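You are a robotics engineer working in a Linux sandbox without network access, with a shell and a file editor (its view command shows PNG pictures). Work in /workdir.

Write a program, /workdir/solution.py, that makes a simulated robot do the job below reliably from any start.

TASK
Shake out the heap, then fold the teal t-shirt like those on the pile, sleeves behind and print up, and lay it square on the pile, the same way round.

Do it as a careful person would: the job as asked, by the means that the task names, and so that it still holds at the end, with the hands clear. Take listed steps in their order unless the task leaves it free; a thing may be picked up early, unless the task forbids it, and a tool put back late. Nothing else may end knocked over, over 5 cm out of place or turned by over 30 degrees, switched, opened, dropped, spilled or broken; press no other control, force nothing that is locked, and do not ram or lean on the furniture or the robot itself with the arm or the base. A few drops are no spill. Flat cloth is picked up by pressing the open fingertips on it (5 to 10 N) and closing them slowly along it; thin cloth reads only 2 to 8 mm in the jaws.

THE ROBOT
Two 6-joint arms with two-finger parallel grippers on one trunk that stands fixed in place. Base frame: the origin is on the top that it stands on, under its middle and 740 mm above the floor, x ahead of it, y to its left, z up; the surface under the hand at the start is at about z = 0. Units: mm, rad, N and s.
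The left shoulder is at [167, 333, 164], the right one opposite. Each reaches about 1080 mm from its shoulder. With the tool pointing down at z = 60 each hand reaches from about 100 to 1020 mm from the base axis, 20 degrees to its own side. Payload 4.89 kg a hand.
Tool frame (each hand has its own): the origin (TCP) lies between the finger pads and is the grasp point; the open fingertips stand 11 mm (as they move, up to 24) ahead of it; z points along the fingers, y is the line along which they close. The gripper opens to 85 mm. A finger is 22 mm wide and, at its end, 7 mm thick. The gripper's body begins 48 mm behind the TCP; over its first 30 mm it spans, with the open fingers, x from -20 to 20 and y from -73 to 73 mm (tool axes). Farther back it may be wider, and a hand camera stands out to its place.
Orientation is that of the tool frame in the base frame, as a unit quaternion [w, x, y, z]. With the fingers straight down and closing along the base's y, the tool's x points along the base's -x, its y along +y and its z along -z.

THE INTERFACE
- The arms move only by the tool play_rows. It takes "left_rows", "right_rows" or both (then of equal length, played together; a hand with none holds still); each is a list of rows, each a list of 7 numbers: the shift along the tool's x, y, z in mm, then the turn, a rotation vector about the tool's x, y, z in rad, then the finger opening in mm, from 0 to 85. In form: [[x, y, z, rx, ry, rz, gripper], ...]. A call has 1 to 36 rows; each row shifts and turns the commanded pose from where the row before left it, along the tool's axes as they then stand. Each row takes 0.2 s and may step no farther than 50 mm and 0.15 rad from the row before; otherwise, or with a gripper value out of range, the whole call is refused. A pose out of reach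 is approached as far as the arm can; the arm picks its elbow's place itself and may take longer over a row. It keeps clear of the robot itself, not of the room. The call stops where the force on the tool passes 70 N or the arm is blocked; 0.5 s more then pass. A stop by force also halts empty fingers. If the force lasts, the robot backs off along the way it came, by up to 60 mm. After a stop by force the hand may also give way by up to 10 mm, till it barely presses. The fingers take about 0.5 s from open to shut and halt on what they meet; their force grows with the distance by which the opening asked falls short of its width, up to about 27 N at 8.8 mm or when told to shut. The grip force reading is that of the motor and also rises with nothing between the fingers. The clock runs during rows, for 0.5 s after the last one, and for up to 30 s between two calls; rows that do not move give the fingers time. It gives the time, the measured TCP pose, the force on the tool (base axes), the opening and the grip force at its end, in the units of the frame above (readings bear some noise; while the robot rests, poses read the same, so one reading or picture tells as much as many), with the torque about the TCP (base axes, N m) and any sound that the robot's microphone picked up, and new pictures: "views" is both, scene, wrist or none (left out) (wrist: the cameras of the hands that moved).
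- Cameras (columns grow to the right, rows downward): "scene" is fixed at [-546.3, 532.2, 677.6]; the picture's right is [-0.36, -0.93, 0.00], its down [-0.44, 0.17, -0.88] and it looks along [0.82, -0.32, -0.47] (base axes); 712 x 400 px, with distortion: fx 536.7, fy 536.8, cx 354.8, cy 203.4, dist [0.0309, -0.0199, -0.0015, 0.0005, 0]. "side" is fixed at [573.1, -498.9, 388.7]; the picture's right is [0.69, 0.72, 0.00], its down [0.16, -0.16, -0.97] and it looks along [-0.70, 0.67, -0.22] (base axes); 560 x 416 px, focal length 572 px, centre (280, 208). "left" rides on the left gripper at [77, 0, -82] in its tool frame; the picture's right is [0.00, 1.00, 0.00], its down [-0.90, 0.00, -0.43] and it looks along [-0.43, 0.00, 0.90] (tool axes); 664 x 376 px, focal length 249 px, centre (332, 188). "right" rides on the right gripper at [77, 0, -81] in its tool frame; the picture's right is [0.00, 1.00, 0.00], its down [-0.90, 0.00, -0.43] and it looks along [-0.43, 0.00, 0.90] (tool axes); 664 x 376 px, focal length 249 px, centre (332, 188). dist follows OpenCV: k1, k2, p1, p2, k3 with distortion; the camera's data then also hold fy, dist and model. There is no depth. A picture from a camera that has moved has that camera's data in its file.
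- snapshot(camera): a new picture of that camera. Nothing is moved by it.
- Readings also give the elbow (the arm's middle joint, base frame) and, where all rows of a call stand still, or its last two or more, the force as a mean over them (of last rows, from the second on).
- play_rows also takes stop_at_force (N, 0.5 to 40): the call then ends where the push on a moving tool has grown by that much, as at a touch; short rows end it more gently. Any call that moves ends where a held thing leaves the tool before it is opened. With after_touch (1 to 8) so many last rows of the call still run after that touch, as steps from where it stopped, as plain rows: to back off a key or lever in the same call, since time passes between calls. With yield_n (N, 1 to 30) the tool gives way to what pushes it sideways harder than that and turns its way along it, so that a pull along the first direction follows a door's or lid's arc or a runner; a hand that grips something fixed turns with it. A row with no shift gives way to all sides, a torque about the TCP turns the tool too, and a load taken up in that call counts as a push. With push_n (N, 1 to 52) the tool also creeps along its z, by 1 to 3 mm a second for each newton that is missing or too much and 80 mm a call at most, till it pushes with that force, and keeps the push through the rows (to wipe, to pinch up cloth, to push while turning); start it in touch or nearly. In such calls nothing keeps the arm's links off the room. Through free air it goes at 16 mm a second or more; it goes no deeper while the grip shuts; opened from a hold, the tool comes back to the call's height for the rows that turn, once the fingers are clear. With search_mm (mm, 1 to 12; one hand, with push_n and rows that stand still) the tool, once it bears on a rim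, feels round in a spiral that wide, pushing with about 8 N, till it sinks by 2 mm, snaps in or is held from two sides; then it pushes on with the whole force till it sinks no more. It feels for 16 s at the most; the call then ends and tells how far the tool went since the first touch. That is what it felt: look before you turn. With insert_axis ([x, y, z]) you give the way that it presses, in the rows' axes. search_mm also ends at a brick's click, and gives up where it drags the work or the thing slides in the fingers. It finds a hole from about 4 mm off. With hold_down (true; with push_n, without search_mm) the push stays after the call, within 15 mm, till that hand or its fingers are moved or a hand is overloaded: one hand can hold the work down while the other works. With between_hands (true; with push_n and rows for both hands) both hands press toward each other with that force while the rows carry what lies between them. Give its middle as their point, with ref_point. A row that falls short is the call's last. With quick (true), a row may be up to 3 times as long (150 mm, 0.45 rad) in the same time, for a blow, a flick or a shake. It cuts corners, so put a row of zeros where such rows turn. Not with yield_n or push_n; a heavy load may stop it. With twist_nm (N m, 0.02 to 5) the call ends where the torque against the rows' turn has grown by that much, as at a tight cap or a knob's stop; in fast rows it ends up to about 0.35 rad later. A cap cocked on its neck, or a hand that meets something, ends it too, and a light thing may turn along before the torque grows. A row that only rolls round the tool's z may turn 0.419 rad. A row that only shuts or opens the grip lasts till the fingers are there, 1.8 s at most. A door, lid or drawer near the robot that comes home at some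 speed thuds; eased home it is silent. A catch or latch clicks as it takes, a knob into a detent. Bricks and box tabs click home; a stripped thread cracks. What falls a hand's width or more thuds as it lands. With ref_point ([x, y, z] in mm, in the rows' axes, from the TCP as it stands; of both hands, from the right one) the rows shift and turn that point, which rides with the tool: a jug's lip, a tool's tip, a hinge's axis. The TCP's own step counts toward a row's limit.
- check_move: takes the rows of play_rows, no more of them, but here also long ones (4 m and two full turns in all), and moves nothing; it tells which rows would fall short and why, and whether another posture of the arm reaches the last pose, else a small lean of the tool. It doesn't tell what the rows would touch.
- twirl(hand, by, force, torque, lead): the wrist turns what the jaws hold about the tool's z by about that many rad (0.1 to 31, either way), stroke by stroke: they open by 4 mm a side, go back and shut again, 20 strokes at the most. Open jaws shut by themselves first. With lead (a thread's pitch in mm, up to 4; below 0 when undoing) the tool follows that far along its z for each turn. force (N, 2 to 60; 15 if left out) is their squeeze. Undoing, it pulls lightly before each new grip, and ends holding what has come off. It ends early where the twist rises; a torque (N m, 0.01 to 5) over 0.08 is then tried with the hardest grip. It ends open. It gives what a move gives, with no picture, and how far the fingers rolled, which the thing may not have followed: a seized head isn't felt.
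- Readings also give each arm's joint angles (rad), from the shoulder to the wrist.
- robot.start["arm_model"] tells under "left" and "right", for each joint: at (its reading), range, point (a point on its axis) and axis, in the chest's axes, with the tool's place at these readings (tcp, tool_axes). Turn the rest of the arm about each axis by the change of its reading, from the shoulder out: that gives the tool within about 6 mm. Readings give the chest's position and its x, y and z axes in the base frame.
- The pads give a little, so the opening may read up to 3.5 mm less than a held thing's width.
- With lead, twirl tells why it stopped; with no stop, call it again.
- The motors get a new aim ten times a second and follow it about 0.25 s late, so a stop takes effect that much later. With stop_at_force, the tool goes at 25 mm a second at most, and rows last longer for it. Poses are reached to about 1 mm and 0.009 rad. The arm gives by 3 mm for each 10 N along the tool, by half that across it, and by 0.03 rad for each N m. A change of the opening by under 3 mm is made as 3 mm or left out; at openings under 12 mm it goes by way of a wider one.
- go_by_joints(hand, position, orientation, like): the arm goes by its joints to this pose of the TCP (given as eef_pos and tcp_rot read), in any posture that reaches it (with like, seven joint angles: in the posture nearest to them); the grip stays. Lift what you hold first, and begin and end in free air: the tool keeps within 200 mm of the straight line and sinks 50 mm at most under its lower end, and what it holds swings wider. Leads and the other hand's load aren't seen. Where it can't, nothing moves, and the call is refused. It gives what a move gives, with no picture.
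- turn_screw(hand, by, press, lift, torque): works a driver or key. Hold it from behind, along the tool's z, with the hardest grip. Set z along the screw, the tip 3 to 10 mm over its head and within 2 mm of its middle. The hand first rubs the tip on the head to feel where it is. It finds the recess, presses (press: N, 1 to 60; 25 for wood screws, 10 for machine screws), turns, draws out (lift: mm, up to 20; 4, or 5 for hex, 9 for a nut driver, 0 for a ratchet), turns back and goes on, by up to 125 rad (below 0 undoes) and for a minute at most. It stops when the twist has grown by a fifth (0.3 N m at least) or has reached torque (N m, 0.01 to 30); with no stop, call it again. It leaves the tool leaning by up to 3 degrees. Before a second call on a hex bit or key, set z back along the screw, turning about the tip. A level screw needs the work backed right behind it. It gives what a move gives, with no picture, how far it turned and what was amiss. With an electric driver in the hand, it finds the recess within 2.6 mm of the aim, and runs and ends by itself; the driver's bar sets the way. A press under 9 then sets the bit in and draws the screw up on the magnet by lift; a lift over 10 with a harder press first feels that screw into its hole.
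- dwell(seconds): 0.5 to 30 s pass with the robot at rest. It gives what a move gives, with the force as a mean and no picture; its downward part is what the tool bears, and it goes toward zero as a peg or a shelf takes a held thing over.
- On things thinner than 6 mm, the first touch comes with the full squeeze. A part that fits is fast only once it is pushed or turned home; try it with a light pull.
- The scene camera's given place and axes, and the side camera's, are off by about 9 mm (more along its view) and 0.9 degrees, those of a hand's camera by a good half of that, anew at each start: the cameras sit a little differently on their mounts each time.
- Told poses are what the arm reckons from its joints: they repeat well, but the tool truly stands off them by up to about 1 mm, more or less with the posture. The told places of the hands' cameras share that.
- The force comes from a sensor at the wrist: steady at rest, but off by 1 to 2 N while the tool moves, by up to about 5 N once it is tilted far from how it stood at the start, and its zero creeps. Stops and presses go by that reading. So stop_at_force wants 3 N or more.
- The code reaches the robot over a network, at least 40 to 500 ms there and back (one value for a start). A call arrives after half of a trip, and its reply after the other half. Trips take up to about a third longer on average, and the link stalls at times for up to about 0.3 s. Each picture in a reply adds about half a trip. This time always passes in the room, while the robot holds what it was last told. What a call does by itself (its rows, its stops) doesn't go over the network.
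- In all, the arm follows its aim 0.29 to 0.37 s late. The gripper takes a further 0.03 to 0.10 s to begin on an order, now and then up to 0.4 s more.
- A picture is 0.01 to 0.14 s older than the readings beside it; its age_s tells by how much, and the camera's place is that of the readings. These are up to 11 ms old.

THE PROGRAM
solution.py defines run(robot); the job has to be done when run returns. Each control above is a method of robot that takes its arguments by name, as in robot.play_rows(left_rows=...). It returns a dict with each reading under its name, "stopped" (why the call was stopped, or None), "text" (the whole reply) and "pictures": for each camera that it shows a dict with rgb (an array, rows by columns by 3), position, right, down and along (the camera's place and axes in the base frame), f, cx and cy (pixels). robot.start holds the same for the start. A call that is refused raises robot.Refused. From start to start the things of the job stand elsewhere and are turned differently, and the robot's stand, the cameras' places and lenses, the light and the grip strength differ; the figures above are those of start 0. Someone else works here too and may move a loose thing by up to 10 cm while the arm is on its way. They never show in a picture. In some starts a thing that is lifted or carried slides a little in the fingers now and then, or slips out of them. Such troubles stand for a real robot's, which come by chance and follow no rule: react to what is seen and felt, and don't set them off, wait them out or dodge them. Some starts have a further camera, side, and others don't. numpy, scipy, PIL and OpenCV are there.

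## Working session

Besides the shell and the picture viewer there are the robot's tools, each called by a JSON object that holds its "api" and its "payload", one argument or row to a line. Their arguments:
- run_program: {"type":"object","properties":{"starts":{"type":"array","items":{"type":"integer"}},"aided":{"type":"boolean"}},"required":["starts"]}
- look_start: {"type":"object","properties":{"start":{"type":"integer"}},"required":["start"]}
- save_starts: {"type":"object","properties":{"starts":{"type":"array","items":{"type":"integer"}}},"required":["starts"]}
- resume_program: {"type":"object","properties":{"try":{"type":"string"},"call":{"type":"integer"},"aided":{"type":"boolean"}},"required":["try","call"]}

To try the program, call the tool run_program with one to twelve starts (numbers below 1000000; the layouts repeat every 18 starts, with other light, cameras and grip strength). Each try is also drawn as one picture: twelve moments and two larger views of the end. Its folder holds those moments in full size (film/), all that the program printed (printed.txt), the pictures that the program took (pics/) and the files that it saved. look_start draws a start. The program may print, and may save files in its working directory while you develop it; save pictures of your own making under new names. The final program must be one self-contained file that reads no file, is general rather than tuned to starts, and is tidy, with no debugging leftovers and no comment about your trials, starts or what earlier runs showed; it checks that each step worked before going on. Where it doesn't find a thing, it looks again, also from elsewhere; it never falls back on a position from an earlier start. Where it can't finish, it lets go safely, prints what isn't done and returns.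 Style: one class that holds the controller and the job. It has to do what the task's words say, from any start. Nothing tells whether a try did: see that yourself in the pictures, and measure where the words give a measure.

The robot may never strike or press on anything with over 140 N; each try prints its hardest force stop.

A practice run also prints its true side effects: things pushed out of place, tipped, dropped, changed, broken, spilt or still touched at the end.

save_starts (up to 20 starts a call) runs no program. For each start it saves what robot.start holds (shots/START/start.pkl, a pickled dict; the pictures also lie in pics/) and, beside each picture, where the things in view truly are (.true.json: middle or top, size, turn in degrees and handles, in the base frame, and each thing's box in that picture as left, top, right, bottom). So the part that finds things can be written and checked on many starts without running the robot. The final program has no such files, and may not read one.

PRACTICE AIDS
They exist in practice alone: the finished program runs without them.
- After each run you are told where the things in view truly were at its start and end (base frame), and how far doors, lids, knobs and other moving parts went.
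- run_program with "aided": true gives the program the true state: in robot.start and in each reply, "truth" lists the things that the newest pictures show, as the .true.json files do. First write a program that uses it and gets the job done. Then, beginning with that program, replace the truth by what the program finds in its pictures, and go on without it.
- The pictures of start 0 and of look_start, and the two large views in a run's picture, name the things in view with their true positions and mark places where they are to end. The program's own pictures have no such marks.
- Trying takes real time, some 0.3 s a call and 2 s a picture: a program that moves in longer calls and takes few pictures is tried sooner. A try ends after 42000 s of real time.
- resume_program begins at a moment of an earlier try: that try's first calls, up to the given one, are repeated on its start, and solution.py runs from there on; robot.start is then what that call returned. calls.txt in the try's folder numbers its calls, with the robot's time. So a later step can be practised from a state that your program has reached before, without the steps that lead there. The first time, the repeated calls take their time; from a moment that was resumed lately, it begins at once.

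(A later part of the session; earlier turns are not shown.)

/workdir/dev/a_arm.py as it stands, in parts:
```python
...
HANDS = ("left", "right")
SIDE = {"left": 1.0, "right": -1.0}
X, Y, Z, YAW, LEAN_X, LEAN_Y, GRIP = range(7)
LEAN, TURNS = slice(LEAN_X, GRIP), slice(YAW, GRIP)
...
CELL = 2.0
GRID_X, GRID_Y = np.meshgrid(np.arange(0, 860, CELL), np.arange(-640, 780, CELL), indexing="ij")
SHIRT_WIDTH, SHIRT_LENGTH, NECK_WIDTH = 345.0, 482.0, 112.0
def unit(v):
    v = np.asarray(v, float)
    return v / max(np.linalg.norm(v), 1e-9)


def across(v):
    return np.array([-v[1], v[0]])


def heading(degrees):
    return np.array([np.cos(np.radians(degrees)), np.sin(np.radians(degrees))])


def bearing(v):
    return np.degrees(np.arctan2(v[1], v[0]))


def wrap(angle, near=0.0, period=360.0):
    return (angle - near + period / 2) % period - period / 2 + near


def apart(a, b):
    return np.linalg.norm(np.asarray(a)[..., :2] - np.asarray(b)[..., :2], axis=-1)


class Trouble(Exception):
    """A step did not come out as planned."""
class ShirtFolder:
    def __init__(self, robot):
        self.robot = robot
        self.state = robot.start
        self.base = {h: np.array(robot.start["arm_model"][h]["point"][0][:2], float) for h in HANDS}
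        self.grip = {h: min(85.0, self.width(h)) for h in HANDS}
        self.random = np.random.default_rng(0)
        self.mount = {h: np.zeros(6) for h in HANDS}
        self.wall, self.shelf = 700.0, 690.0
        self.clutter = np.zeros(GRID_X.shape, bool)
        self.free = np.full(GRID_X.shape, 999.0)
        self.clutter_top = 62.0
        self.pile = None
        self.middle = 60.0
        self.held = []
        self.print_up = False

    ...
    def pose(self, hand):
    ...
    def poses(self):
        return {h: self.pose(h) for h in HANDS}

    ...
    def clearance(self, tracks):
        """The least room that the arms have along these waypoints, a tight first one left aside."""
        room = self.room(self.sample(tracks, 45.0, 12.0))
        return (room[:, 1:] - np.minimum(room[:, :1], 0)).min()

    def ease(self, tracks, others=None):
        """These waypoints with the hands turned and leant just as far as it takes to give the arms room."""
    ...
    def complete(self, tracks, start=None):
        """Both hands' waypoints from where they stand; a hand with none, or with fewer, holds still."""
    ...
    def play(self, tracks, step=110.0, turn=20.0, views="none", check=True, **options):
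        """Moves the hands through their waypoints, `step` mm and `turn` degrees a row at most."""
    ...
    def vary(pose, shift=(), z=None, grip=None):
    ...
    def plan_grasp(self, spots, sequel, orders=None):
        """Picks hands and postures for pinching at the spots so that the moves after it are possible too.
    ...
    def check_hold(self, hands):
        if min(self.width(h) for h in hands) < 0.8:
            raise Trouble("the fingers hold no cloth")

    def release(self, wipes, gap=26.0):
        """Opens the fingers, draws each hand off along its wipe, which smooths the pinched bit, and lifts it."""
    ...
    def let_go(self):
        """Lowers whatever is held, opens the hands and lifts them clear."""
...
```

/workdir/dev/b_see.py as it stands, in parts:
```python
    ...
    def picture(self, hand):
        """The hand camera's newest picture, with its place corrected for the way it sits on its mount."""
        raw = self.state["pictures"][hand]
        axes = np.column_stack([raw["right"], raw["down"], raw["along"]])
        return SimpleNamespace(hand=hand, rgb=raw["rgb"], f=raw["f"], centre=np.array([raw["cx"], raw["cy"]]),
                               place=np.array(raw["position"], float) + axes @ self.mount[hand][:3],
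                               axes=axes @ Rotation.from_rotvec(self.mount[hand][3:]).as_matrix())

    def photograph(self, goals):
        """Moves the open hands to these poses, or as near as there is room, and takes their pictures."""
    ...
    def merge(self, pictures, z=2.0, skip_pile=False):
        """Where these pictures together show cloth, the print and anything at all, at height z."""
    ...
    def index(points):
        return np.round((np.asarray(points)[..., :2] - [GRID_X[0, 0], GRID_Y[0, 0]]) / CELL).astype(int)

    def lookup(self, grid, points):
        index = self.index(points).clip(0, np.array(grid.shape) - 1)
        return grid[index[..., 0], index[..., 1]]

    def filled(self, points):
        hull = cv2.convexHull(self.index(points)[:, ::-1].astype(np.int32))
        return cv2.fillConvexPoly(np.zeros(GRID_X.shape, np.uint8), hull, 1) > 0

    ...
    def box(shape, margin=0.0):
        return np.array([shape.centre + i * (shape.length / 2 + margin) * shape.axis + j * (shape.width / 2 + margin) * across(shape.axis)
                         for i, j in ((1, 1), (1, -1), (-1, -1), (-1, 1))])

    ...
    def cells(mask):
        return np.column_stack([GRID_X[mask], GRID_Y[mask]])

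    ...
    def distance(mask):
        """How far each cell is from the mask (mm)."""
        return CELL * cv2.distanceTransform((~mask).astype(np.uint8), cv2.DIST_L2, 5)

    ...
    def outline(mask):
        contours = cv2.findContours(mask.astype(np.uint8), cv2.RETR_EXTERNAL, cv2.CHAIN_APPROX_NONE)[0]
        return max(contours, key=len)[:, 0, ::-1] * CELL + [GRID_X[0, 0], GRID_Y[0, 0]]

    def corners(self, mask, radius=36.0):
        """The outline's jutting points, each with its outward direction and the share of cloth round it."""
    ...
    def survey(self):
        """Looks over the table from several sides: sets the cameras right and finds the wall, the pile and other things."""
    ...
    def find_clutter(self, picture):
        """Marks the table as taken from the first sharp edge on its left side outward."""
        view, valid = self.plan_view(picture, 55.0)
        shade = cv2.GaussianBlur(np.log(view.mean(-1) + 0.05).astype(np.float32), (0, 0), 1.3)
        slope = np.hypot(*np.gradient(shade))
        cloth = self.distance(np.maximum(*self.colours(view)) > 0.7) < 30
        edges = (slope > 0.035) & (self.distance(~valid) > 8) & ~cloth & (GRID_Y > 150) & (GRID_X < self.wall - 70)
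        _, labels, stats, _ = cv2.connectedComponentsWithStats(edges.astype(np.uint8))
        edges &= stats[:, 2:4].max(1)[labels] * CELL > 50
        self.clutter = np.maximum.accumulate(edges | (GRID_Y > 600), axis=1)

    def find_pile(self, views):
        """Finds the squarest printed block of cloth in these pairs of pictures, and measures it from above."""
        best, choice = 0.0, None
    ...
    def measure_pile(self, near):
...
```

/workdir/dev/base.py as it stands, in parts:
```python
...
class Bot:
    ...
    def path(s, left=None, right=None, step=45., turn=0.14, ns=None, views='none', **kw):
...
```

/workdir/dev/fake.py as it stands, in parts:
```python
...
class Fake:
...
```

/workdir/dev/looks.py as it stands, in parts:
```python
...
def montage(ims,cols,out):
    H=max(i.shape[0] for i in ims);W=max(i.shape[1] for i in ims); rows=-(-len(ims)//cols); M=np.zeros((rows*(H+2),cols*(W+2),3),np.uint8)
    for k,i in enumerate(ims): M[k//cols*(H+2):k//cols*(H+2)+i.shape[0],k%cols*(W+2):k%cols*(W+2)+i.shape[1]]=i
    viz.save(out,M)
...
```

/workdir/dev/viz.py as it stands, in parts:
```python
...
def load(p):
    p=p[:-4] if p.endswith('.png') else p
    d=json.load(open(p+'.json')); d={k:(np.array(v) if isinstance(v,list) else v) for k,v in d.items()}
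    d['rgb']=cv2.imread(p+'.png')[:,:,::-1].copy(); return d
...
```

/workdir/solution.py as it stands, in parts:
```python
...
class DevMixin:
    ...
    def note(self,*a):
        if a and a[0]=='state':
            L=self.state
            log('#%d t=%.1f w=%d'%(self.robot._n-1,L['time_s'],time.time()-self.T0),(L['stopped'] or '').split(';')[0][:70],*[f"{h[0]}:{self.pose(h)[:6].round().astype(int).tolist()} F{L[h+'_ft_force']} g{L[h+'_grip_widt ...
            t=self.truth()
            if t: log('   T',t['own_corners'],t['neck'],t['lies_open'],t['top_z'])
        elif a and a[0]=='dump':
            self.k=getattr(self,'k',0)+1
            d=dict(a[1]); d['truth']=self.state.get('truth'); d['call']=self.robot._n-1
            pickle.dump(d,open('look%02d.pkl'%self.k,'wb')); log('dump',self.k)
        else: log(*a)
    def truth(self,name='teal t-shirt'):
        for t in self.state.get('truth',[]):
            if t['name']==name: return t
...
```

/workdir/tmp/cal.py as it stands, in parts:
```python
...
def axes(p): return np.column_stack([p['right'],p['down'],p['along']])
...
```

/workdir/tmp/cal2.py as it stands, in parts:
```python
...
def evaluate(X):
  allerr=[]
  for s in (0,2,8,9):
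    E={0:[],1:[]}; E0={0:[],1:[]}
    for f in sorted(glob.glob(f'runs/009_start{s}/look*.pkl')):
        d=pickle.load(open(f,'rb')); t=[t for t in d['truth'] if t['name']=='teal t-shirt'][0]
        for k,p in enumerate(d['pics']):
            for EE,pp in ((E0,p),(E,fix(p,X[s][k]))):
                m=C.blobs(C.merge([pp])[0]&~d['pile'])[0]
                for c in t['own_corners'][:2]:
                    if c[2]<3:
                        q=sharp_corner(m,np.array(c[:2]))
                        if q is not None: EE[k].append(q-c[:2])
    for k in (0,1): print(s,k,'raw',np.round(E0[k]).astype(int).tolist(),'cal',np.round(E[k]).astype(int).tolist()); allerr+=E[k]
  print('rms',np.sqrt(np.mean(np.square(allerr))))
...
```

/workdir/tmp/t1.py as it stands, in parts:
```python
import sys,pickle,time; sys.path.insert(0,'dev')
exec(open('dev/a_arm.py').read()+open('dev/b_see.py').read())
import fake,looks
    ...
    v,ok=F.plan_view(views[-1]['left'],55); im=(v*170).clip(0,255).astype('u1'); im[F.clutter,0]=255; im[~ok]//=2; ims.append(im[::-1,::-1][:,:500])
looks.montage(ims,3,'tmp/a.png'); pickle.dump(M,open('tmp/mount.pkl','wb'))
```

View /workdir/tmp/a.png

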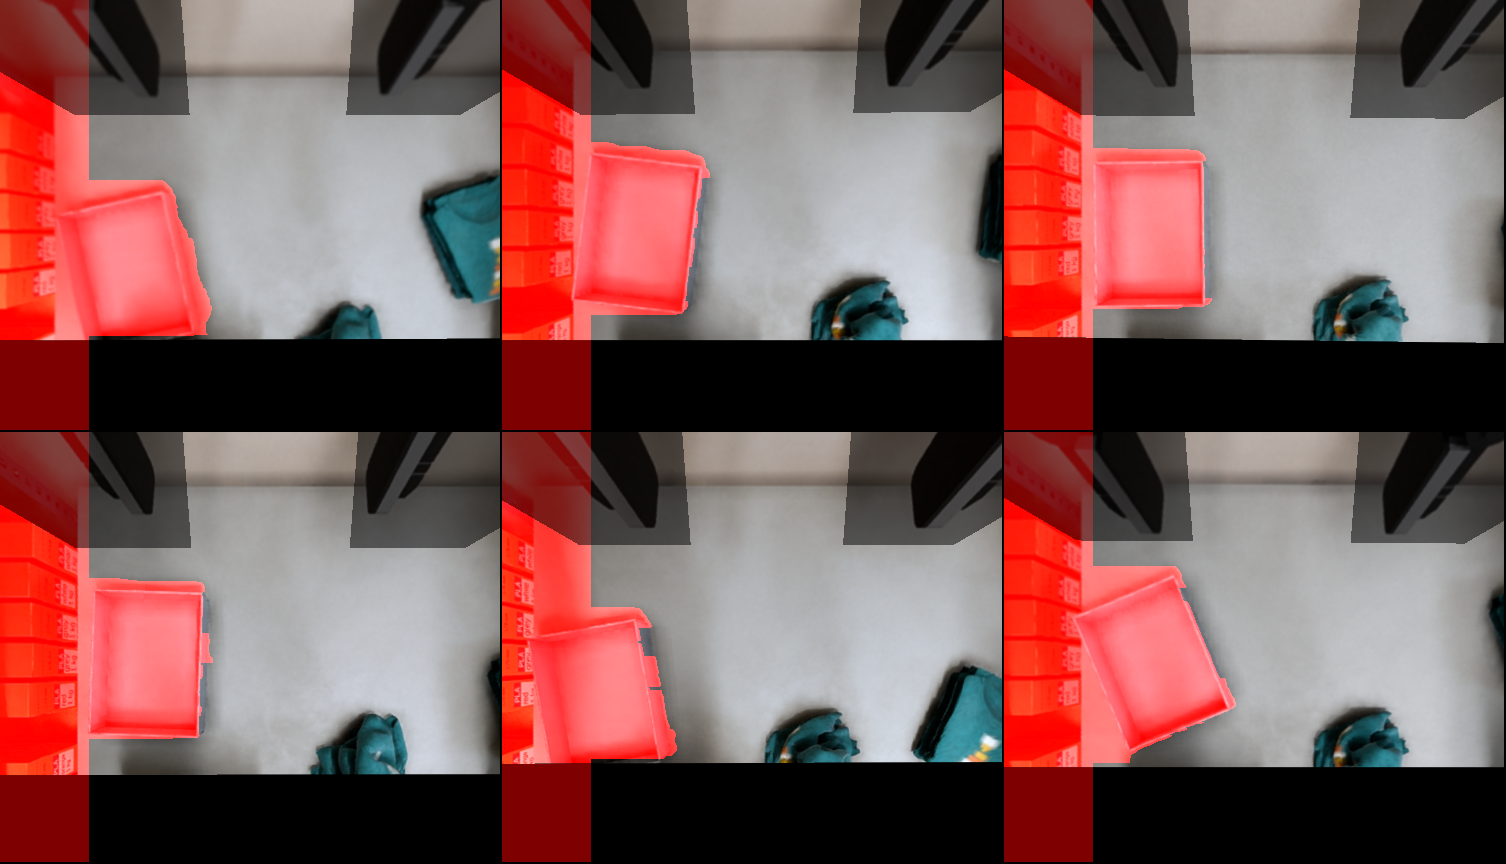

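```bash
cd /workdir; python3 - <<'E'
s=open('dev/b_see.py').read()
s=s.replace("""        self.clutter = np.maximum.accumulate(edges | (GRID_Y > 600), axis=1)
""","""        self.clutter = np.maximum.accumulate(edges | (GRID_Y > 600), axis=1)
        nearest = np.argmax(valid.any(1)) + 12
        self.clutter[:nearest] |= self.clutter[nearest]
""")
open('dev/b_see.py','w').write(s)
E
cat > dev/c_shirt.py <<'E'

    # ------------------------------------------------------------------ making out the shirt

    def look(self):
        """The loose shirt as it now lies: its cells, those of its print, and its corners."""
        pictures = []
        for x, reach, lean in ((450, 140, -9), (340, 190, -24), (520, 300, -9)):
            pictures += self.photograph({h: (x, self.middle + reach * SIDE[h], 490, 0, lean, 0) for h in HANDS}).values()
            cloth, _, seen = self.merge(pictures[-1:], self.pile.top)
            if (seen & ~cloth & self.filled(self.box(self.pile, -12))).sum() * CELL ** 2 > 1500:
                self.measure_pile(self.pile.centre)
            cloth, ink, seen = self.merge(pictures, skip_pile=True)
            blobs = self.blobs(cloth)
            unseen = ~seen & ~self.filled(self.box(self.pile, 90))
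            if blobs and (self.distance(unseen)[blobs[0]] < 5).sum() < 12:
                break
        if not blobs:
            raise Trouble("the shirt isn't to be seen")
        return self.describe(blobs[0], ink)

    def describe(self, mask, ink):
        return SimpleNamespace(mask=mask, ink=self.cells(ink & mask), rim=self.outline(mask), cells=self.cells(mask),
                               area=mask.sum() * CELL ** 2, corners=self.corners(mask))

    def find_hem(self, view):
        """The two corners that look most like those of the hem: a body's width apart, with straight edges at both."""
        off_rim = self.distance(view.mask & (self.distance(~view.mask) < 3))
        found = []
        for a, b in itertools.permutations(view.corners, 2):
            span, body, middle = apart(a.point, b.point), across(unit(b.point - a.point)), (a.point + b.point) / 2
            if abs(span - SHIRT_WIDTH) > 60 or not self.lookup(view.mask, middle + np.outer([50, 110, 170], body)).all():
                continue
            misfit = self.lookup(off_rim, np.linspace(a.point, b.point, 15)).mean() + abs(span - SHIRT_WIDTH + 5) / 8
            for corner in (a, b):
                misfit += min(self.lookup(off_rim, corner.point + np.outer(np.arange(20, 200, 15), heading(bearing(body) + swing))).mean()
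                              + abs(swing) / 4 for swing in range(-24, 25, 3))
            found.append(SimpleNamespace(corners=(b, a), body=body, middle=middle, span=span, misfit=misfit))
        return min(found, key=lambda hem: hem.misfit, default=None)

    @staticmethod
    def find_neck(view, up):
        """The two high points of the neck opening, which the outline shows at its end towards `up`."""
        rim = view.rim[view.rim @ up > (view.rim @ up).max() - 45]
        side, best = across(up), None
        for middle in np.arange((rim @ side).min() + 30, (rim @ side).max() - 30, 4):
            offset = rim @ side - middle
            parts = [np.abs(offset - k * NECK_WIDTH / 2) < 7 for k in (1, -1)] + [np.abs(offset) < 25]
            parts += [np.abs(offset - k * (NECK_WIDTH / 2 + 26)) < 4 for k in (1, -1)]
            if all(part.any() for part in parts[:3]):
                tops = [rim[part][(rim[part] @ up).argmax()] if part.any() else None for part in parts]
                heights = [top @ up if top is not None else (rim @ up).min() for top in tops]
                relief = heights[0] + heights[1] - heights[2] - (heights[3] + heights[4]) / 2
                if best is None or relief > best[0]:
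                    best = relief, tops[0], tops[1]
        return best[1:] if best and best[0] > 8 else None
E
cat > tmp/t2.py <<'E'
import sys,pickle,time,glob; sys.path.insert(0,'dev')
exec(open('dev/a_arm.py').read()+open('dev/b_see.py').read()+open('dev/c_shirt.py').read())
import fake,looks
M=pickle.load(open('tmp/mount.pkl','rb')); ims=[]; VV={}
for s in range(12):
    F=ShirtFolder(fake.Fake(s)); F.wall=780; F.mount=M.get(s,F.mount)
    for f in sorted(glob.glob(f'runs/009_start{s}/look*.pkl')):
        d=pickle.load(open(f,'rb')); F.state={**F.state,'pictures':dict(zip(HANDS,d['pics']))}
        cloth,ink,seen=F.merge([F.picture(h) for h in HANDS]); v=F.describe(F.blobs(cloth&~d['pile'])[0],ink); hem=F.find_hem(v); VV[s,int(f[-6:-4])]=v
        im=np.zeros(cloth.shape+(3,),'u1'); im[v.mask]=(0,130,130); im[ink]=(255,160,0); px=lambda p:tuple(F.index(p)[::-1].tolist())
        for c in v.corners: cv2.line(im,px(c.point),px(c.point+c.outward*(0.5-c.share)*150),(255,255,255),2)
        if hem:
            cv2.line(im,px(hem.corners[0].point),px(hem.corners[1].point),(255,0,0),3); n=F.find_neck(v,hem.body)
            if n: cv2.line(im,px(n[0]),px(n[1]),(255,0,255),3)
        im=cv2.resize(np.ascontiguousarray(im[60:390,190:570][::-1,::-1]),None,fx=.52,fy=.52,interpolation=cv2.INTER_AREA)
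        cv2.putText(im,'%d:%s %s'%(s,f[-5],'%.0f'%hem.misfit if hem else ''),(2,12),0,0.45,(255,255,0),1); ims.append(im)
looks.montage(ims,9,'tmp/a.png'); pickle.dump(VV,open('tmp/views9.pkl','wb'))
E
python3 tmp/t2.py; grep -h "^x0" runs/009_start*/log.txt | sort | uniq -c
```

```text
     19 x0 170
      5 x0 190
      5 x0 210
      7 x0 230
      7 x0 250Traceback (most recent call last):
  File "/workdir/tmp/t2.py", line 9, in <module>
    cloth,ink,seen=F.merge([F.picture(h) for h in HANDS]); v=F.describe(F.blobs(cloth&~d['pile'])[0],ink); hem=F.find_hem(v); VV[s,int(f[-6:-4])]=v
                                                                                ~~~~~^~~~~~~~~~~
ValueError: operands could not be broadcast together with shapes (430,710) (410,710) 
```

View /workdir/tmp/a.png

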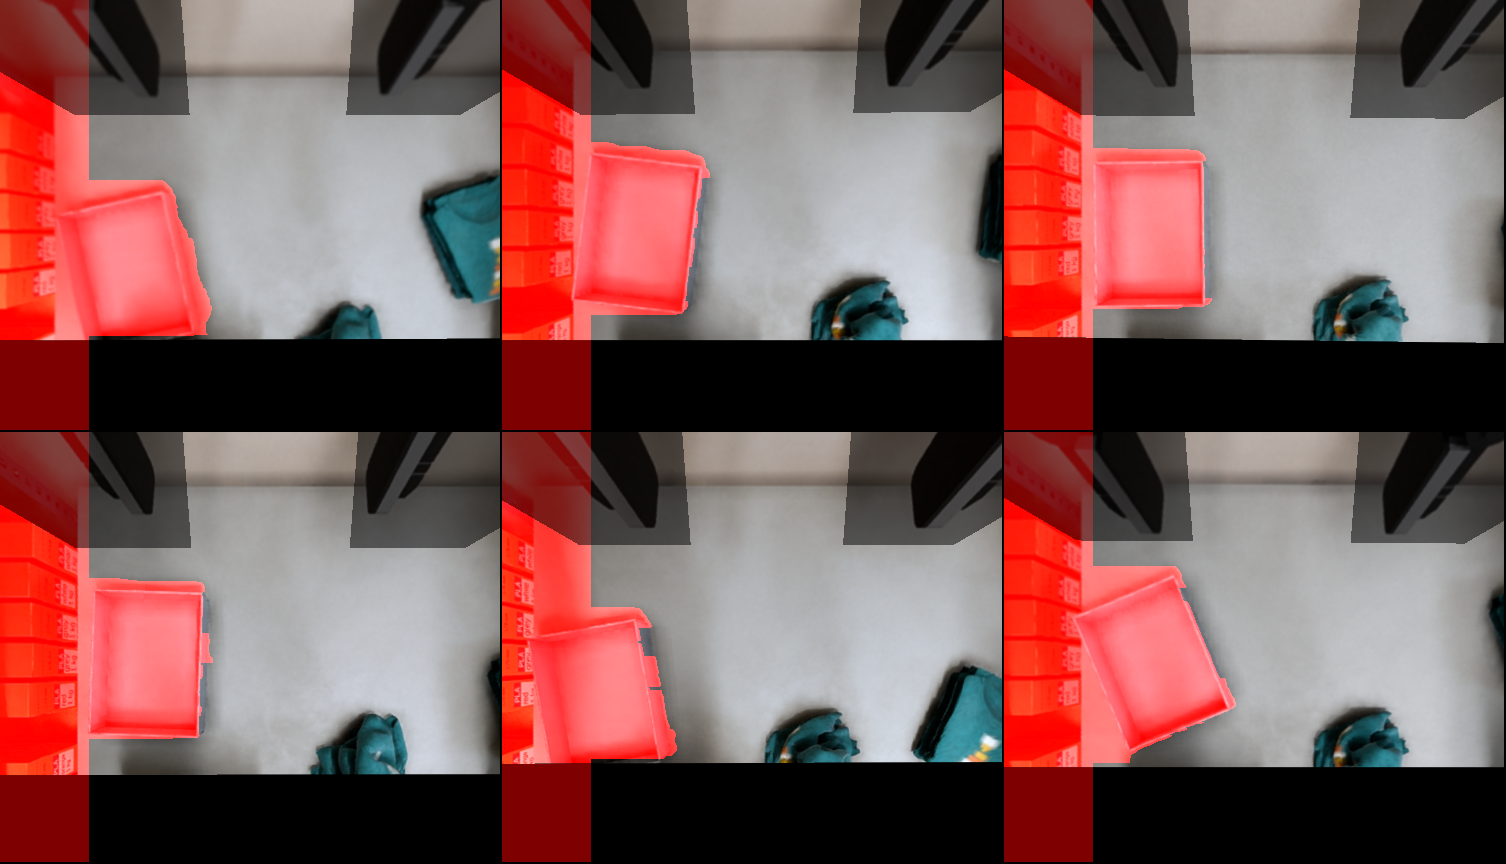

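```bash
cd /workdir; sed -i "s/cloth&~d\['pile'\]/cloth\&~np.pad(d['pile'],((0,20),(0,0)))/" tmp/t2.py; python3 tmp/t2.py && echo ok
```

```text
ok
```

View /workdir/tmp/a.png

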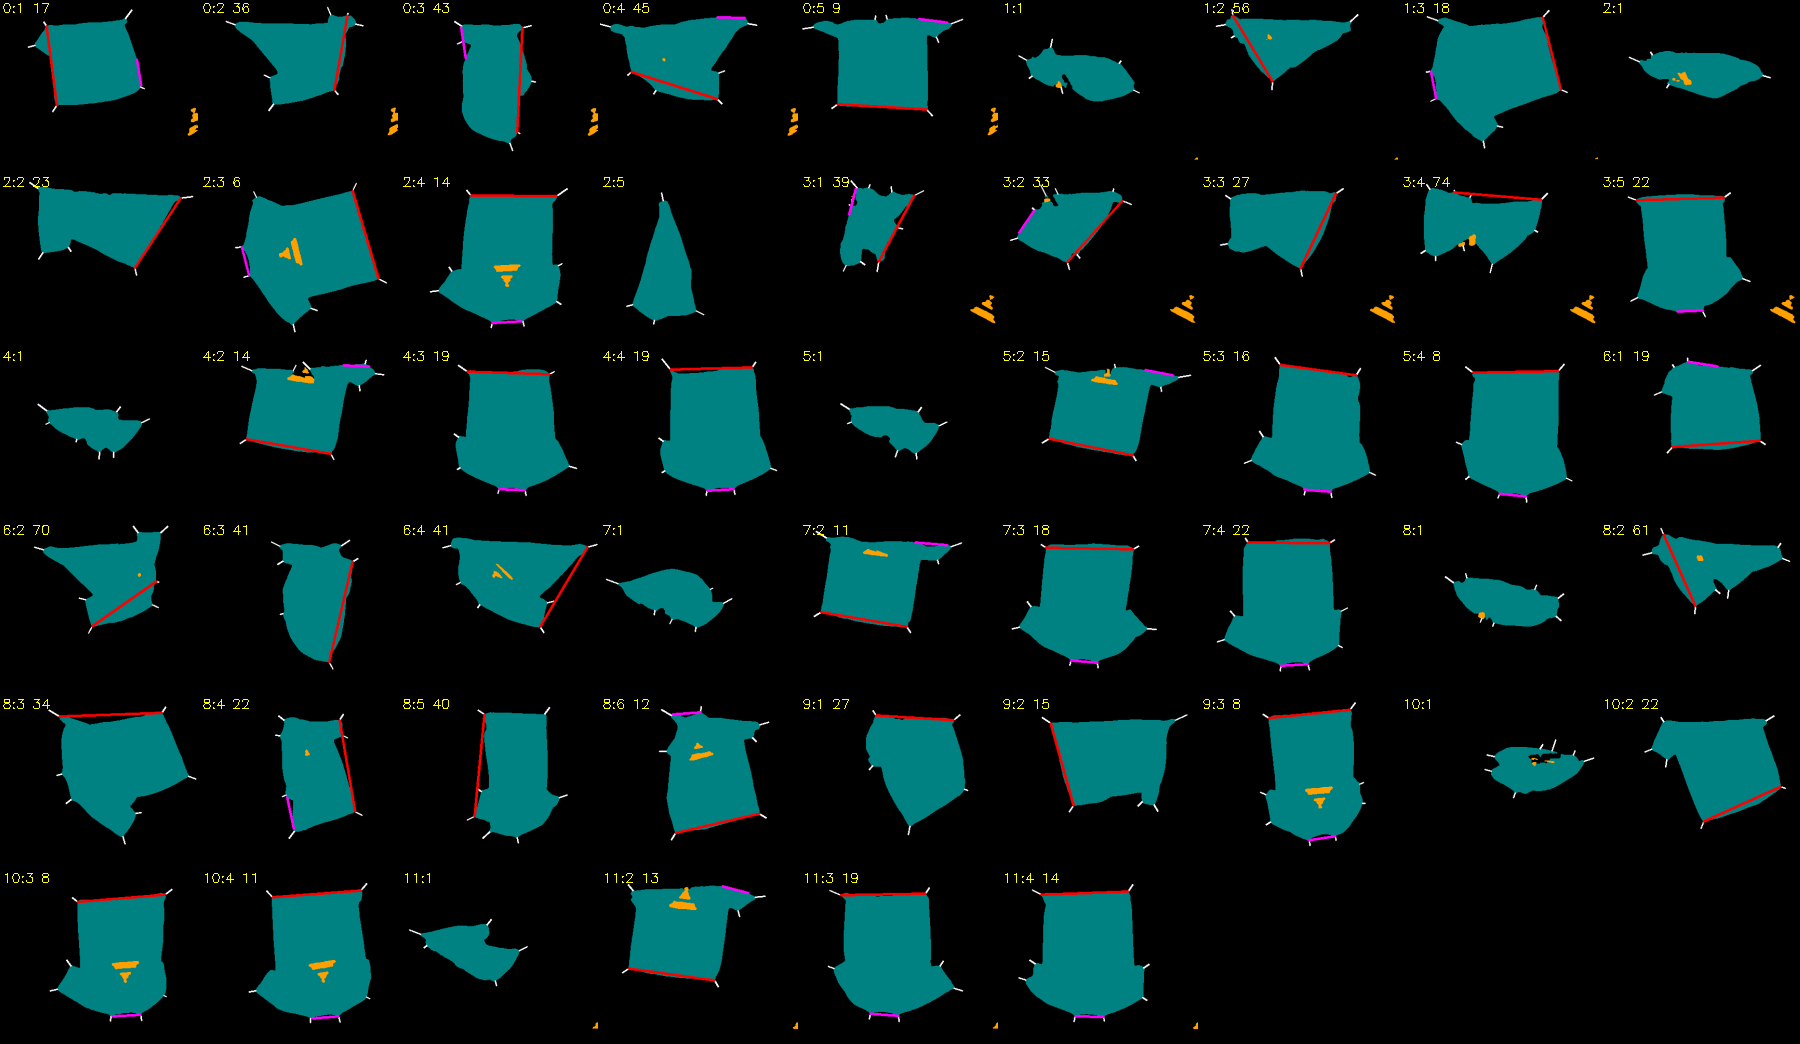

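```bash
cd /workdir; python3 - <<'E'
s=open('dev/c_shirt.py').read()
s=s.replace("""            found.append(SimpleNamespace(corners=(b, a), body=body, middle=middle, span=span, misfit=misfit))
        return min(found, key=lambda hem: hem.misfit, default=None)
""","""            rank = misfit + 6 * (self.was_held(a) + self.was_held(b)) * (view.area < 140000)
            found.append(SimpleNamespace(corners=(b, a), body=body, middle=middle, span=span, misfit=misfit, rank=rank))
        return min((hem for hem in found if hem.misfit < 28), key=lambda hem: hem.rank, default=None)

    def was_held(self, corner):
        return any(apart(corner.point, place) < 60 for place in self.held)
""")
s+='''
    def find_flat(self, view, hem):
        """The shirt's own frame if it lies spread out from hem to neck, else None."""
        neck = hem and self.find_neck(view, hem.body)
        if not neck:
            return None
        top = (neck[0] + neck[1]) / 2
        shirt = SimpleNamespace(top=top, down=unit(hem.middle - top), length=apart(hem.middle, top), hem=hem)
        edges = np.array([self.edges(view, shirt, u) for u in np.linspace(250, shirt.length - 45, 6)])
        shirt.girth = np.diff(edges).mean()
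        shirt.down = unit(shirt.down * (shirt.length + 205) / 2 + across(shirt.down) * edges.mean())
        shoulders = self.edges(view, shirt, 62)
        square = abs(unit(neck[0] - neck[1]) @ shirt.down) < 0.2 and abs(across(hem.body) @ shirt.down) < 0.2
        whole = shirt.length > SHIRT_LENGTH - 60 and shirt.girth > SHIRT_WIDTH - 45 and min(-shoulders[0], shoulders[1]) > 125
        return shirt if square and whole else None

    @staticmethod
    def local(shirt, points):
        """Points as distance down from the neck's top and sideways from the middle line."""
        return (points - shirt.top) @ np.column_stack([shirt.down, across(shirt.down)])

    @staticmethod
    def world(shirt, u, v):
        return shirt.top + u * shirt.down + v * across(shirt.down)

    def edges(self, view, shirt, u):
        """How far the cloth reaches to either side of the middle line, this far down from the neck."""
        local = self.local(shirt, view.cells)
        band = local[np.abs(local[:, 0] - u) < 5, 1]
        return np.array([band.min() - CELL / 2, band.max() + CELL / 2]) if len(band) else np.zeros(2)

    def nearest_corner(self, view, point):
        corner = min(view.corners, key=lambda c: apart(c.point, point))
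        if apart(corner.point, point) > 60:
            raise Trouble("a corner isn't where it should be")
        return corner

    def inset(self, view, point, depth):
        """The place `depth` inside the outline where it comes nearest to the point, and the way out from there."""
        edge = view.rim[apart(view.rim, point).argmin()]
        outward = unit(edge - view.cells[apart(view.cells, edge) < 40].mean(0))
        return edge - depth * outward, outward
'''
open('dev/c_shirt.py','w').write(s)
E
cat > dev/d_job.py <<'E'

    # ------------------------------------------------------------------ shaking out and spreading

    @staticmethod
    def spot(point, outward, closing=None, opening=38.0, lean=(0.0, 0.0)):
        """A place to pinch: the jaws close along `closing`, or across the outward direction."""
        return SimpleNamespace(point=np.array(point), outward=outward, opening=opening, lean=np.array(lean, float),
                               closing=across(outward) if closing is None else closing)

    def corner_spot(self, corner, depth=16.0, **options):
        return self.spot(corner.point - depth * corner.outward, corner.outward, **options)

    def shake(self, hands):
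        high = {h: self.pose(h) for h in hands}
        self.play({h: [self.vary(high[h], (0, 0, dz)) for dz in (-115, 0, -115, 0)] for h in hands}, step=149, check=False)
        self.check_hold(hands)

    def shake_out(self, view):
        """Lifts a bunched shirt by one corner, shakes it and draws it out across the table."""

        def sequel(grasps, spot_of):
            (hand, grasp), = grasps.items()
            side = SIDE[hand]
            yaw = grasp[YAW] + 0.6 * wrap(90 * side - bearing(spot_of[hand].outward))
            return {hand: [self.vary(grasp, z=60), [max(grasp[X], 330), grasp[Y], 300, grasp[YAW], 0, 0, 0],
                           [430, self.middle - 130 * side, 570, yaw, 20, -20 * side, 0],
                           [470, self.middle - 230 * side, 540, yaw, 20, -25 * side, 0],
                           [520, self.middle + 170 * side, 70, yaw, 0, 0, 0], [530, self.middle + 220 * side, 22, yaw, 0, 0, 0]]}

        for corner in sorted(view.corners, key=lambda c: c.share - 0.0005 * c.point[X] + 0.02 * self.random.normal()):
            plan = self.plan_grasp([self.corner_spot(corner, 17, opening=45)], sequel)
            if plan:
                (hand, track), = plan[2].items()
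                self.pinch(plan[0])
                self.play({hand: track[:3]}, step=90)
                self.shake([hand])
                self.play({hand: track[3:]}, step=70)
                self.held = [self.pose(hand)[:2]]
                self.release({hand: np.array([0.0, 8 * SIDE[hand]])})
                return
        raise Trouble("no corner of the heap is in reach")

    def lay_out(self, spots, end, go, length=470.0, order=None, line=90.0, turned=True, lean=0.0):
        """Lifts the shirt by two spots, pulls it taut, shakes it and lays it down, drawing it along `go` to `end`.

        `line` is the bearing from the right hand to the left one at the end. Returns False if it is out of reach.
        """
        centre = np.array([440.0, end[Y]]) if abs(go[X]) > 0.5 else np.array([end[X], end[Y] - 110 * go[Y]])

        def sequel(grasps, spot_of):
            left, right = grasps["left"], grasps["right"]
            start, span, first = (left[:2] + right[:2]) / 2, apart(left, right), wrap(bearing(left[:2] - right[:2]), 90)
            tracks = {h: [self.vary(grasps[h], z=60)] for h in HANDS}
            for hand, grasp in grasps.items():
                twist = 0.8 * turned * wrap(first + 90 * (1 - SIDE[hand]) - bearing(spot_of[hand].outward))
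                for part, z in ((0.15, 190), (0.4, 330), (0.7, 440), (1, 510)):
                    place = start + (centre - start) * part + SIDE[hand] * span / 2 * heading(first + (line - first) * part)
                    tracks[hand].append([*place, z, grasp[YAW] + (line - first + twist) * part, *grasp[LEAN] * (1 - part), 0])
                tracks[hand].append([*(place + end - centre), 20, tracks[hand][-1][YAW], 0, 0, 0])
            return tracks

        plan = self.plan_grasp(spots, sequel, order and [order])
        if plan is None:
            return False
        self.pinch(plan[0])
        self.play({h: track[:-1] for h, track in plan[2].items()}, step=80)
        self.check_hold(HANDS)
        span = self.stretch(heading(line))
        self.shake(HANDS)
        yaws = {h: track[-1][YAW] for h, track in plan[2].items()}
        self.play(self.lay_track(end, go, heading(line) * span / 2, length, yaws, lean), step=62)
        self.held = [self.pose(h)[:2] for h in HANDS]
        self.release({h: 14 * unit(go + 0.7 * SIDE[h] * heading(line)) for h in HANDS})
        return True

    def stretch(self, line):
        """Draws the hands apart till the cloth between them is taut; returns how far apart they should stay."""
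        now = self.poses()
        for reach in np.arange((620 - apart(now["left"], now["right"])) / 2, 5, -20):
            tracks = {h: [self.vary(now[h], SIDE[h] * reach * line)] for h in HANDS}
            if self.clearance(self.complete(tracks)) > -5:
                self.play(tracks, step=10, turn=8, check=False, stop_at_force=3)
                break
        self.check_hold(HANDS)
        span = apart(self.pose("left"), self.pose("right")) - 9
        self.slack = 9
        return span

    def lay_track(self, end, go, half, length, yaws, lean, floor=0.0, tail=70.0):
        """Waypoints that let hanging cloth down onto the table, bottom first, and draw it along to `end`."""
        top = min(self.pose(h)[Z] for h in HANDS)
        for run in length + 20 - length * np.array([0, 0.06, 0.12, 0.2, 0.3, 0.42, 0.55]):
            low = floor + min(length + 15, run + 60)
            stations = [(run, top), (run, min(top, low))]
            stations += [(run + (tail - run) * part, low + (floor + 0.6 * tail - low) * part) for part in (0.3, 0.65, 1)]
            stations += [(0, floor + 12)]
            tracks = self.ease({h: [[*(end - go * back + SIDE[h] * half), z, yaws[h], *(-go * lean), 0] for back, z in stations]
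                                for h in HANDS})
            if self.clearance(self.complete(tracks)) > -2:
                return tracks
        raise Trouble("no room to lay the shirt down")

    def open_further(self, view):
        """Lays the shirt out by the two corners that promise to open it most."""
        bunched, ranked = view.area < 80000, []
        for a, b in itertools.combinations(view.corners, 2):
            span = apart(a.point, b.point)
            share = ((view.cells - a.point) @ across(b.point - a.point) > 0).mean()
            score = min(span, 600 if bunched else 380) / 200 - 4 * (a.share + b.share) + 0.12 * self.random.normal()
            score -= 1.5 * (self.was_held(a) and self.was_held(b))
            score -= (1.0 if bunched else 4.0) * min(share, 1 - share) + 0.2 * (self.was_held(a) + self.was_held(b))
            if span > 170:
                ranked.append((score, a, b))
        end = np.array([min(self.wall - 65, 680), self.middle])
        for _, a, b in sorted(ranked, key=lambda entry: -entry[0])[:5]:
            if self.lay_out([self.corner_spot(a), self.corner_spot(b)], end, heading(0)):
                return
        self.shake_out(view)

    def lay_by_hem(self, view, hem):
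        """Lays the shirt on its front by the hem; one that can't be turned that far at once is laid crosswise first."""
        depth = (view.ink - hem.middle) @ hem.body
        if ((depth > 215) & (depth < 300)).sum() > 80:
            self.print_up = True
        elif ((view.cells - hem.middle) @ hem.body).max() > 300 and view.area > 100000 and not self.crosswise:
            self.print_up = False
        spots = [self.corner_spot(corner) for corner in hem.corners]
        order = HANDS if self.print_up else HANDS[::-1]
        way = self.site.down
        self.crosswise = False
        end = self.world(self.site, SHIRT_LENGTH - 14, 0)
        if self.lay_out(spots, end, way, order=order, line=bearing(across(way)), turned=self.print_up):
            self.print_up = False
            return
        end, go = np.array([self.wall - 290, np.clip(self.middle - 110, -20, 40)]), heading(-90)
        first = wrap(bearing((spots[0].point - spots[1].point) * (-1 if self.print_up else 1)), 90)
        for line in sorted((0.0, 180.0), key=lambda angle: abs(angle - first)):
            turned = (line == 0) == (order == HANDS)
            if self.lay_out(spots, end, go, length=270, order=order[::-1], line=line, turned=turned):
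                self.print_up, self.crosswise = self.print_up != turned, True
                return
        self.open_further(view)

    def lay_by_shoulders(self, view, shirt):
        """Lays a spread shirt once more, from the shoulders, so that its body hangs straight and falls smooth."""
        spots = []
        for side in (1, -1):
            point, outward = self.inset(view, self.world(shirt, 42, side * SHOULDER), 10)
            spots.append(self.spot(point, outward, **SHOULDER_STYLE(outward)))
        end = self.world(self.site, self.local(shirt, (spots[0].point + spots[1].point) / 2)[0], 0)
        if not self.lay_out(spots, end, -self.site.down, length=440, line=bearing(across(self.site.down)), turned=False, lean=10):
            raise Trouble("the shoulders are out of reach")

    def choose_site(self):
        """Picks where the shirt is to be folded: clear of the other things and within both hands' reach."""
        outline = np.array([(u, side * v) for side in (1, -1) for u, v in ((0, 60), (45, 160), (120, 250), (205, 205), (340, 175), (482, 175))])
        best = None
        for x, y, angle in itertools.product(range(170, 270, 10), range(-60, 300, 10), range(-30, 31, 5)):
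            site = SimpleNamespace(top=np.array([x, y], float), down=heading(angle))
            points = site.top + outline @ np.array([site.down, across(site.down)])
            cost = (np.maximum(45 - self.lookup(self.free, points), 0) ** 2).sum() / 20 + abs(angle) * 0.7 + abs(x - 220) * 0.2
            cost += (np.maximum(points[:, X] - self.wall + 55, 0) ** 2).sum() / 10
            for hand, other, sleeve, corner in (("left", "right", 2, 5), ("right", "left", 8, 11)):
                cost += max(apart(points[corner], self.base[other]) - 880, 0) ** 2 / 100
                cost += max(300 - apart(points[sleeve], self.base[hand]), 0) ** 2 / 100
            if best is None or cost < best[0]:
                best = cost, site
        self.site = best[1]
        gap = self.free[self.index((450, 0))[0]:self.index((600, 0))[0], self.index((0, self.pile.centre[Y]))[1]:].min(0)
        near = self.free[self.index((300, 0))[0]:self.index((600, 0))[0], self.index((0, self.pile.centre[Y]))[1]:].min(0)
        self.middle = self.pile.centre[Y] + CELL * np.argmax(near)

    def spread(self):
        """Works on the shirt till it lies smooth on its front, ready to be folded; returns how it then lies."""
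        finished = False
        for _ in range(14):
            view = self.look()
            hem = self.find_hem(view)
            shirt = self.find_flat(view, hem)
            ready = shirt is not None and len(view.ink) < 40 and shirt.down @ self.site.down > 0.9
            try:
                if ready and (finished or not SHOULDER) and apart(shirt.top, self.site.top) < 60:
                    return view, shirt
                finished = False
                if ready and SHOULDER:
                    self.lay_by_shoulders(view, shirt)
                    finished = True
                elif hem:
                    self.lay_by_hem(view, hem)
                elif view.area < 60000 and max(apart(c.point, view.rim).max() for c in view.corners) < 330:
                    self.shake_out(view)
                else:
                    self.open_further(view)
            except Trouble as trouble:
                self.recover(trouble)
        raise Trouble("the shirt could not be spread out")

    def recover(self, trouble):
        print("Trying again:", trouble)
        self.held, self.crosswise = [], False
        self.let_go()

    # ------------------------------------------------------------------ folding

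    def fold(self, spots, drop, taut=2.0):
        """Pinches at the two spots and carries each over, in an arch, to its target."""

        def sequel(grasps, spot_of):
            tracks = {}
            for hand, grasp in grasps.items():
                spot = spot_of[hand]
                away = unit(2 * spot.point - spots[0].point - spots[1].point)
                trip = spot.target + taut * away - spot.point
                tracks[hand] = []
                for part, rise in ((0.04, 0.2), (0.27, 0.62), (0.5, 0.8), (0.73, 0.62), (0.93, 0.22), (1, 0)):
                    place = grasp[:2] + (spot.point + trip - grasp[:2]) * part + taut * away * min(1, 3 * rise)
                    lean = grasp[LEAN] + (-unit(trip) * spot.end_lean - grasp[LEAN]) * min(1.15 * part, 1)
                    z = 6 + (drop - 6) * part + rise * np.linalg.norm(trip) / 2
                    tracks[hand].append([*place, z, grasp[YAW] + spot.spin * part, *lean, 0])
            return tracks

        plan = self.plan_grasp(spots, sequel)
        if plan is None:
            raise Trouble("the fold is out of reach")
        grasps, spot_of, tracks = plan
        self.pinch(grasps)
        self.play(tracks, step=42, turn=12)
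        self.check_hold(HANDS)
        self.release({h: WIPE * unit(spot.target - spot.point) for h, spot in spot_of.items()})

    def fold_side(self, view, shirt, side):
        """Folds one side of the shirt, sleeve and all, onto its back."""
        local, sideways = self.local(shirt, view.rim), side * across(shirt.down)
        sleeve = view.rim[(side * local[:, 1] - 0.45 * local[:, 0]).argmax()]
        corner = view.rim[(side * local[:, 1] + local[:, 0]).argmax()]
        if SIDE_STYLE == 0:
            spots = [self.spot(*self.inset(view, sleeve, 14), opening=36), self.spot(*self.inset(view, corner, 16))]
        else:
            u = self.local(shirt, corner)[0] - 28
            edge = self.edges(view, shirt, u)[int(side > 0)]
            spots = [self.spot(*self.inset(view, sleeve, 14), opening=36, lean=-20 * sideways),
                     self.spot(self.world(shirt, u, edge - 9 * side), sideways, opening=32, lean=-20 * sideways)]
        for spot in spots:
            u, v = self.local(shirt, spot.point)
            spot.target, spot.end_lean, spot.spin = self.world(shirt, u, side * (self.pile.width + FOLD_SLACK) - v), 35, 0
        self.fold(spots, 13)

    def end_spots(self, view, shirt, u, way, lean):
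        """Where to pinch through all layers at the two corners of a folded end that lies at `u` and faces `way`."""
        spots, outward = [], way * shirt.down
        for side, edge in zip((-1, 1), self.edges(view, shirt, u - 45 * way)):
            sideways = side * across(shirt.down)
            if END_STYLE == 0:
                diagonal = unit(outward + sideways)
                spots.append(self.spot(self.world(shirt, u, edge) - 20 * diagonal, diagonal, opening=52, lean=-lean * diagonal))
            else:
                spots.append(self.spot(self.world(shirt, u - 17 * way, edge - 9 * side), outward, opening=46, lean=-lean * outward))
        return spots

    def fold_half(self, view, shirt):
        """Folds the strip across its middle."""
        local = self.local(shirt, view.cells)
        bottom = np.percentile(local[np.abs(local[:, 1]) < 90, 0], 99.5) + 2
        spots = self.end_spots(view, shirt, bottom, 1, 12) if HALF == "B" else self.end_spots(view, shirt, 20, -1, 25)
        for spot in spots:
            u, v = self.local(shirt, spot.point)
            spot.target, spot.end_lean, spot.spin = self.world(shirt, bottom + 6 - u, v), 40, 0
        self.fold(spots, 22)
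        return bottom

    def put_on_pile(self, view, shirt):
        """Lifts the folded shirt by its collar end and lays it on the pile, print up."""
        spots = self.end_spots(view, shirt, 16, -1, 22)
        local = self.local(shirt, view.cells)
        first, last = np.percentile(local[:, 0], (0.5, 99.5))
        grip_at, off_middle = self.local(shirt, (spots[0].point + spots[1].point) / 2)
        length, pile = last - grip_at, self.pile
        end = pile.centre + pile.axis * ((first + last) / 2 - grip_at)
        line, span = bearing(across(pile.axis)), apart(spots[0].point, spots[1].point) + 2
        high = pile.top + length + 50

        def sequel(grasps, spot_of):
            left, right = grasps["left"], grasps["right"]
            start, first = (left[:2] + right[:2]) / 2, wrap(bearing(left[:2] - right[:2]), 90)
            lifted, over = start + shirt.down * length * 0.7, end - pile.axis * length * 0.6
            stations = [(start + shirt.down * 12, 45, 0, 0), ((start + lifted) / 2, high * 0.55, 0, 0.3), (lifted, high, 0, 0.6),
                        ((lifted + over) / 2, high, 0.5, 0.8), (over, high, 1, 1), (end, pile.top + 20, 1, 1)]
            return {h: [[*(place + SIDE[h] * span / 2 * heading(first + (line - first) * turn)), z, grasp[YAW] + (line - first) * turn,
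                         *(grasp[LEAN] + (-pile.axis * PILE_LEAN - grasp[LEAN]) * tilt), 0] for place, z, turn, tilt in stations]
                    for h, grasp in grasps.items()}

        plan = self.plan_grasp(spots, sequel)
        if plan is None:
            raise Trouble("the pile is out of reach")
        self.pinch(plan[0])
        self.play({h: track[:-2] for h, track in plan[2].items()}, step=55, turn=14)
        self.check_hold(HANDS)
        yaws = {h: track[-1][YAW] for h, track in plan[2].items()}
        tracks = self.lay_track(end, pile.axis, heading(line) * span / 2, length, yaws, PILE_LEAN, pile.top + 6, 45)
        self.play({h: track[:1] for h, track in tracks.items()}, step=55, turn=14)
        self.play({h: track[1:] for h, track in tracks.items()}, step=42, turn=12)
        self.release({h: WIPE * pile.axis for h in HANDS})
E
cat > dev/dev.py <<'E'


# =========================== development only ===========================
import os, time, pickle, traceback, glob
START = int(os.getcwd().split('start')[-1].split('_')[0]) if 'start' in os.getcwd() else -1
def log(*a):
    with open('log.txt','a') as f: print(*[np.round(x,1).tolist() if isinstance(x,(np.ndarray,float)) else x for x in a],file=f)
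class Dev(ShirtFolder):
    T0=time.time(); k=0; crosswise=False
    def __init__(self,robot):
        if 'arm_model' not in robot.start: robot.start['arm_model']={h:{'point':[[60,420*SIDE[h],0]]} for h in HANDS}
        super().__init__(robot); self.label=''
    def truth(self):
        for t in self.state.get('truth',[]):
            if t['name']=='teal t-shirt': return t
    def send(self,**call):
        super().send(**call); L=self.state
        log('#%d t=%.1f w=%d'%(self.robot._n-1,L['time_s'],time.time()-self.T0),(L['stopped'] or '').split(';')[0][:60],*[f"{h[0]}:{self.pose(h)[:6].round().astype(int).tolist()} F{L[h+'_ft_force']} g{L[h+'_grip_width']}".replace(', ',',') for h in HANDS],*[l[:140] for l in L['text'].split('\n') if 'reach' in l or 'sound' in l or 'leant' in l])
        t=self.truth()
        if t: log('   T',*[str(np.round(x).astype(int).tolist()).replace(', ',',') for x in (t['own_corners'],t['neck'])],t['lies_open'],t['top_z'])
    def photograph(self,goals):
        p=super().photograph(goals); self.last=p; return p
    def dump(self,label,**extra):
        self.k+=1
        pics=[dict(rgb=p.rgb,position=p.place,right=p.axes[:,0],down=p.axes[:,1],along=p.axes[:,2],f=p.f,cx=p.centre[0],cy=p.centre[1]) for p in self.last.values()]
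        keep={k:v for k,v in vars(self).items() if k not in ('robot','state','last','free','clutter')}; keep['clutter']=np.packbits(self.clutter)
        pickle.dump(dict(pics=pics,truth=self.state.get('truth'),call=self.robot._n-1,label=label,self=keep,**extra),open('look%02d.pkl'%self.k,'wb')); log('dump',self.k,label)
    def restore(self,f):
        d=pickle.load(open(f,'rb')); vars(self).update(d['self']); self.clutter=np.unpackbits(self.clutter)[:GRID_X.size].reshape(GRID_X.shape)>0
        self.free=self.distance(self.clutter|self.filled(self.box(self.pile,6))); return d
    def look(self):
        v=super().look(); self.dump(self.label); t=self.truth() or {}
        log('LOOK area',v.area,'open',t.get('lies_open'),'ink',len(v.ink)); return v
    def pinch(self,grasps,*a,**k):
        log('PINCH',*[(h,p.round().astype(int).tolist()) for h,p in grasps.items()]); super().pinch(grasps,*a,**k)
    def recover(self,t):
        log('TROUBLE',str(t)); print('T:',str(t)[:40],end=' | '); self.held,self.crosswise=[],False; self.let_go()
    def find_hem(self,v):
        h=super().find_hem(v); log('hem',h and (round(h.misfit),round(h.span),h.middle)); return h
    def find_flat(self,v,h):
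        s=super().find_flat(v,h); log('flat',s and (s.top,round(bearing(s.down)),round(s.length),round(s.girth))); return s
def _wrap(name):
    def f(self,*a,**k):
        log('>>',name); self.label=name.replace('lay_by_','').replace('open_further','open').replace('shake_out','shake'); return getattr(ShirtFolder,name)(self,*a,**k)
    setattr(Dev,name,f)
for _n in ('shake_out','open_further','lay_by_hem','lay_by_shoulders','fold_side','fold_half','put_on_pile'): _wrap(_n)
E
cat > dev/x1.py <<'E'
SHOULDER=(148,0,148,148,120,148)[START%6]
SHOULDER_STYLE=(lambda o:dict(opening=32)) if START%6 in (0,3,4) else (lambda o:dict(opening=34,closing=o))
SIDE_STYLE=START%2; END_STYLE=START//2%2; HALF='B' if START%3 else 'C'; WIPE=20; FOLD_SLACK=10; PILE_LEAN=40
def run(robot):
    J=Dev(robot)
    try:
        J.survey(); J.choose_site(); p=J.pile; J.dump('pile')
        log('pile',p.centre,bearing(p.axis),p.length,p.width,p.top,'wall',J.wall,'site',J.site.top,bearing(J.site.down),'middle',J.middle)
        view,shirt=J.spread()
        for side in (1,-1):
            J.fold_side(view,shirt,side); view=J.look()
            log('edges',*[J.edges(view,shirt,u) for u in (40,120,240,350,450)])
        bottom=J.fold_half(view,shirt); view=J.look()
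        if HALF=='C':
            up=shirt.down; neck=J.local(shirt,view.cells)[:,0]; shirt=SimpleNamespace(top=J.world(shirt,np.percentile(neck,99.8),0),down=-up)
        J.put_on_pile(view,shirt)
        J.photograph({"right": (p.centre[X] + 90, p.centre[Y], 330, 0, -18, 0),"left": (p.centre[X] + 115, p.centre[Y] + 330, 330, 0, -18, -20)}); J.dump('end',lines=[J.box(p)]); print('done',J.k)
    except Trouble as e: print('TROUBLE',e); log('TROUBLE',str(e))
    except Exception: log(traceback.format_exc()); print('CRASH')
E
cat > dev/build.sh <<'E'
cd /workdir; cat dev/a_arm.py dev/b_see.py dev/c_shirt.py dev/d_job.py dev/dev.py dev/$1.py > solution.py
E
sh dev/build.sh x1; python3 -c "compile(open('solution.py').read(),'s','exec')"
```

```text
(no output)
```

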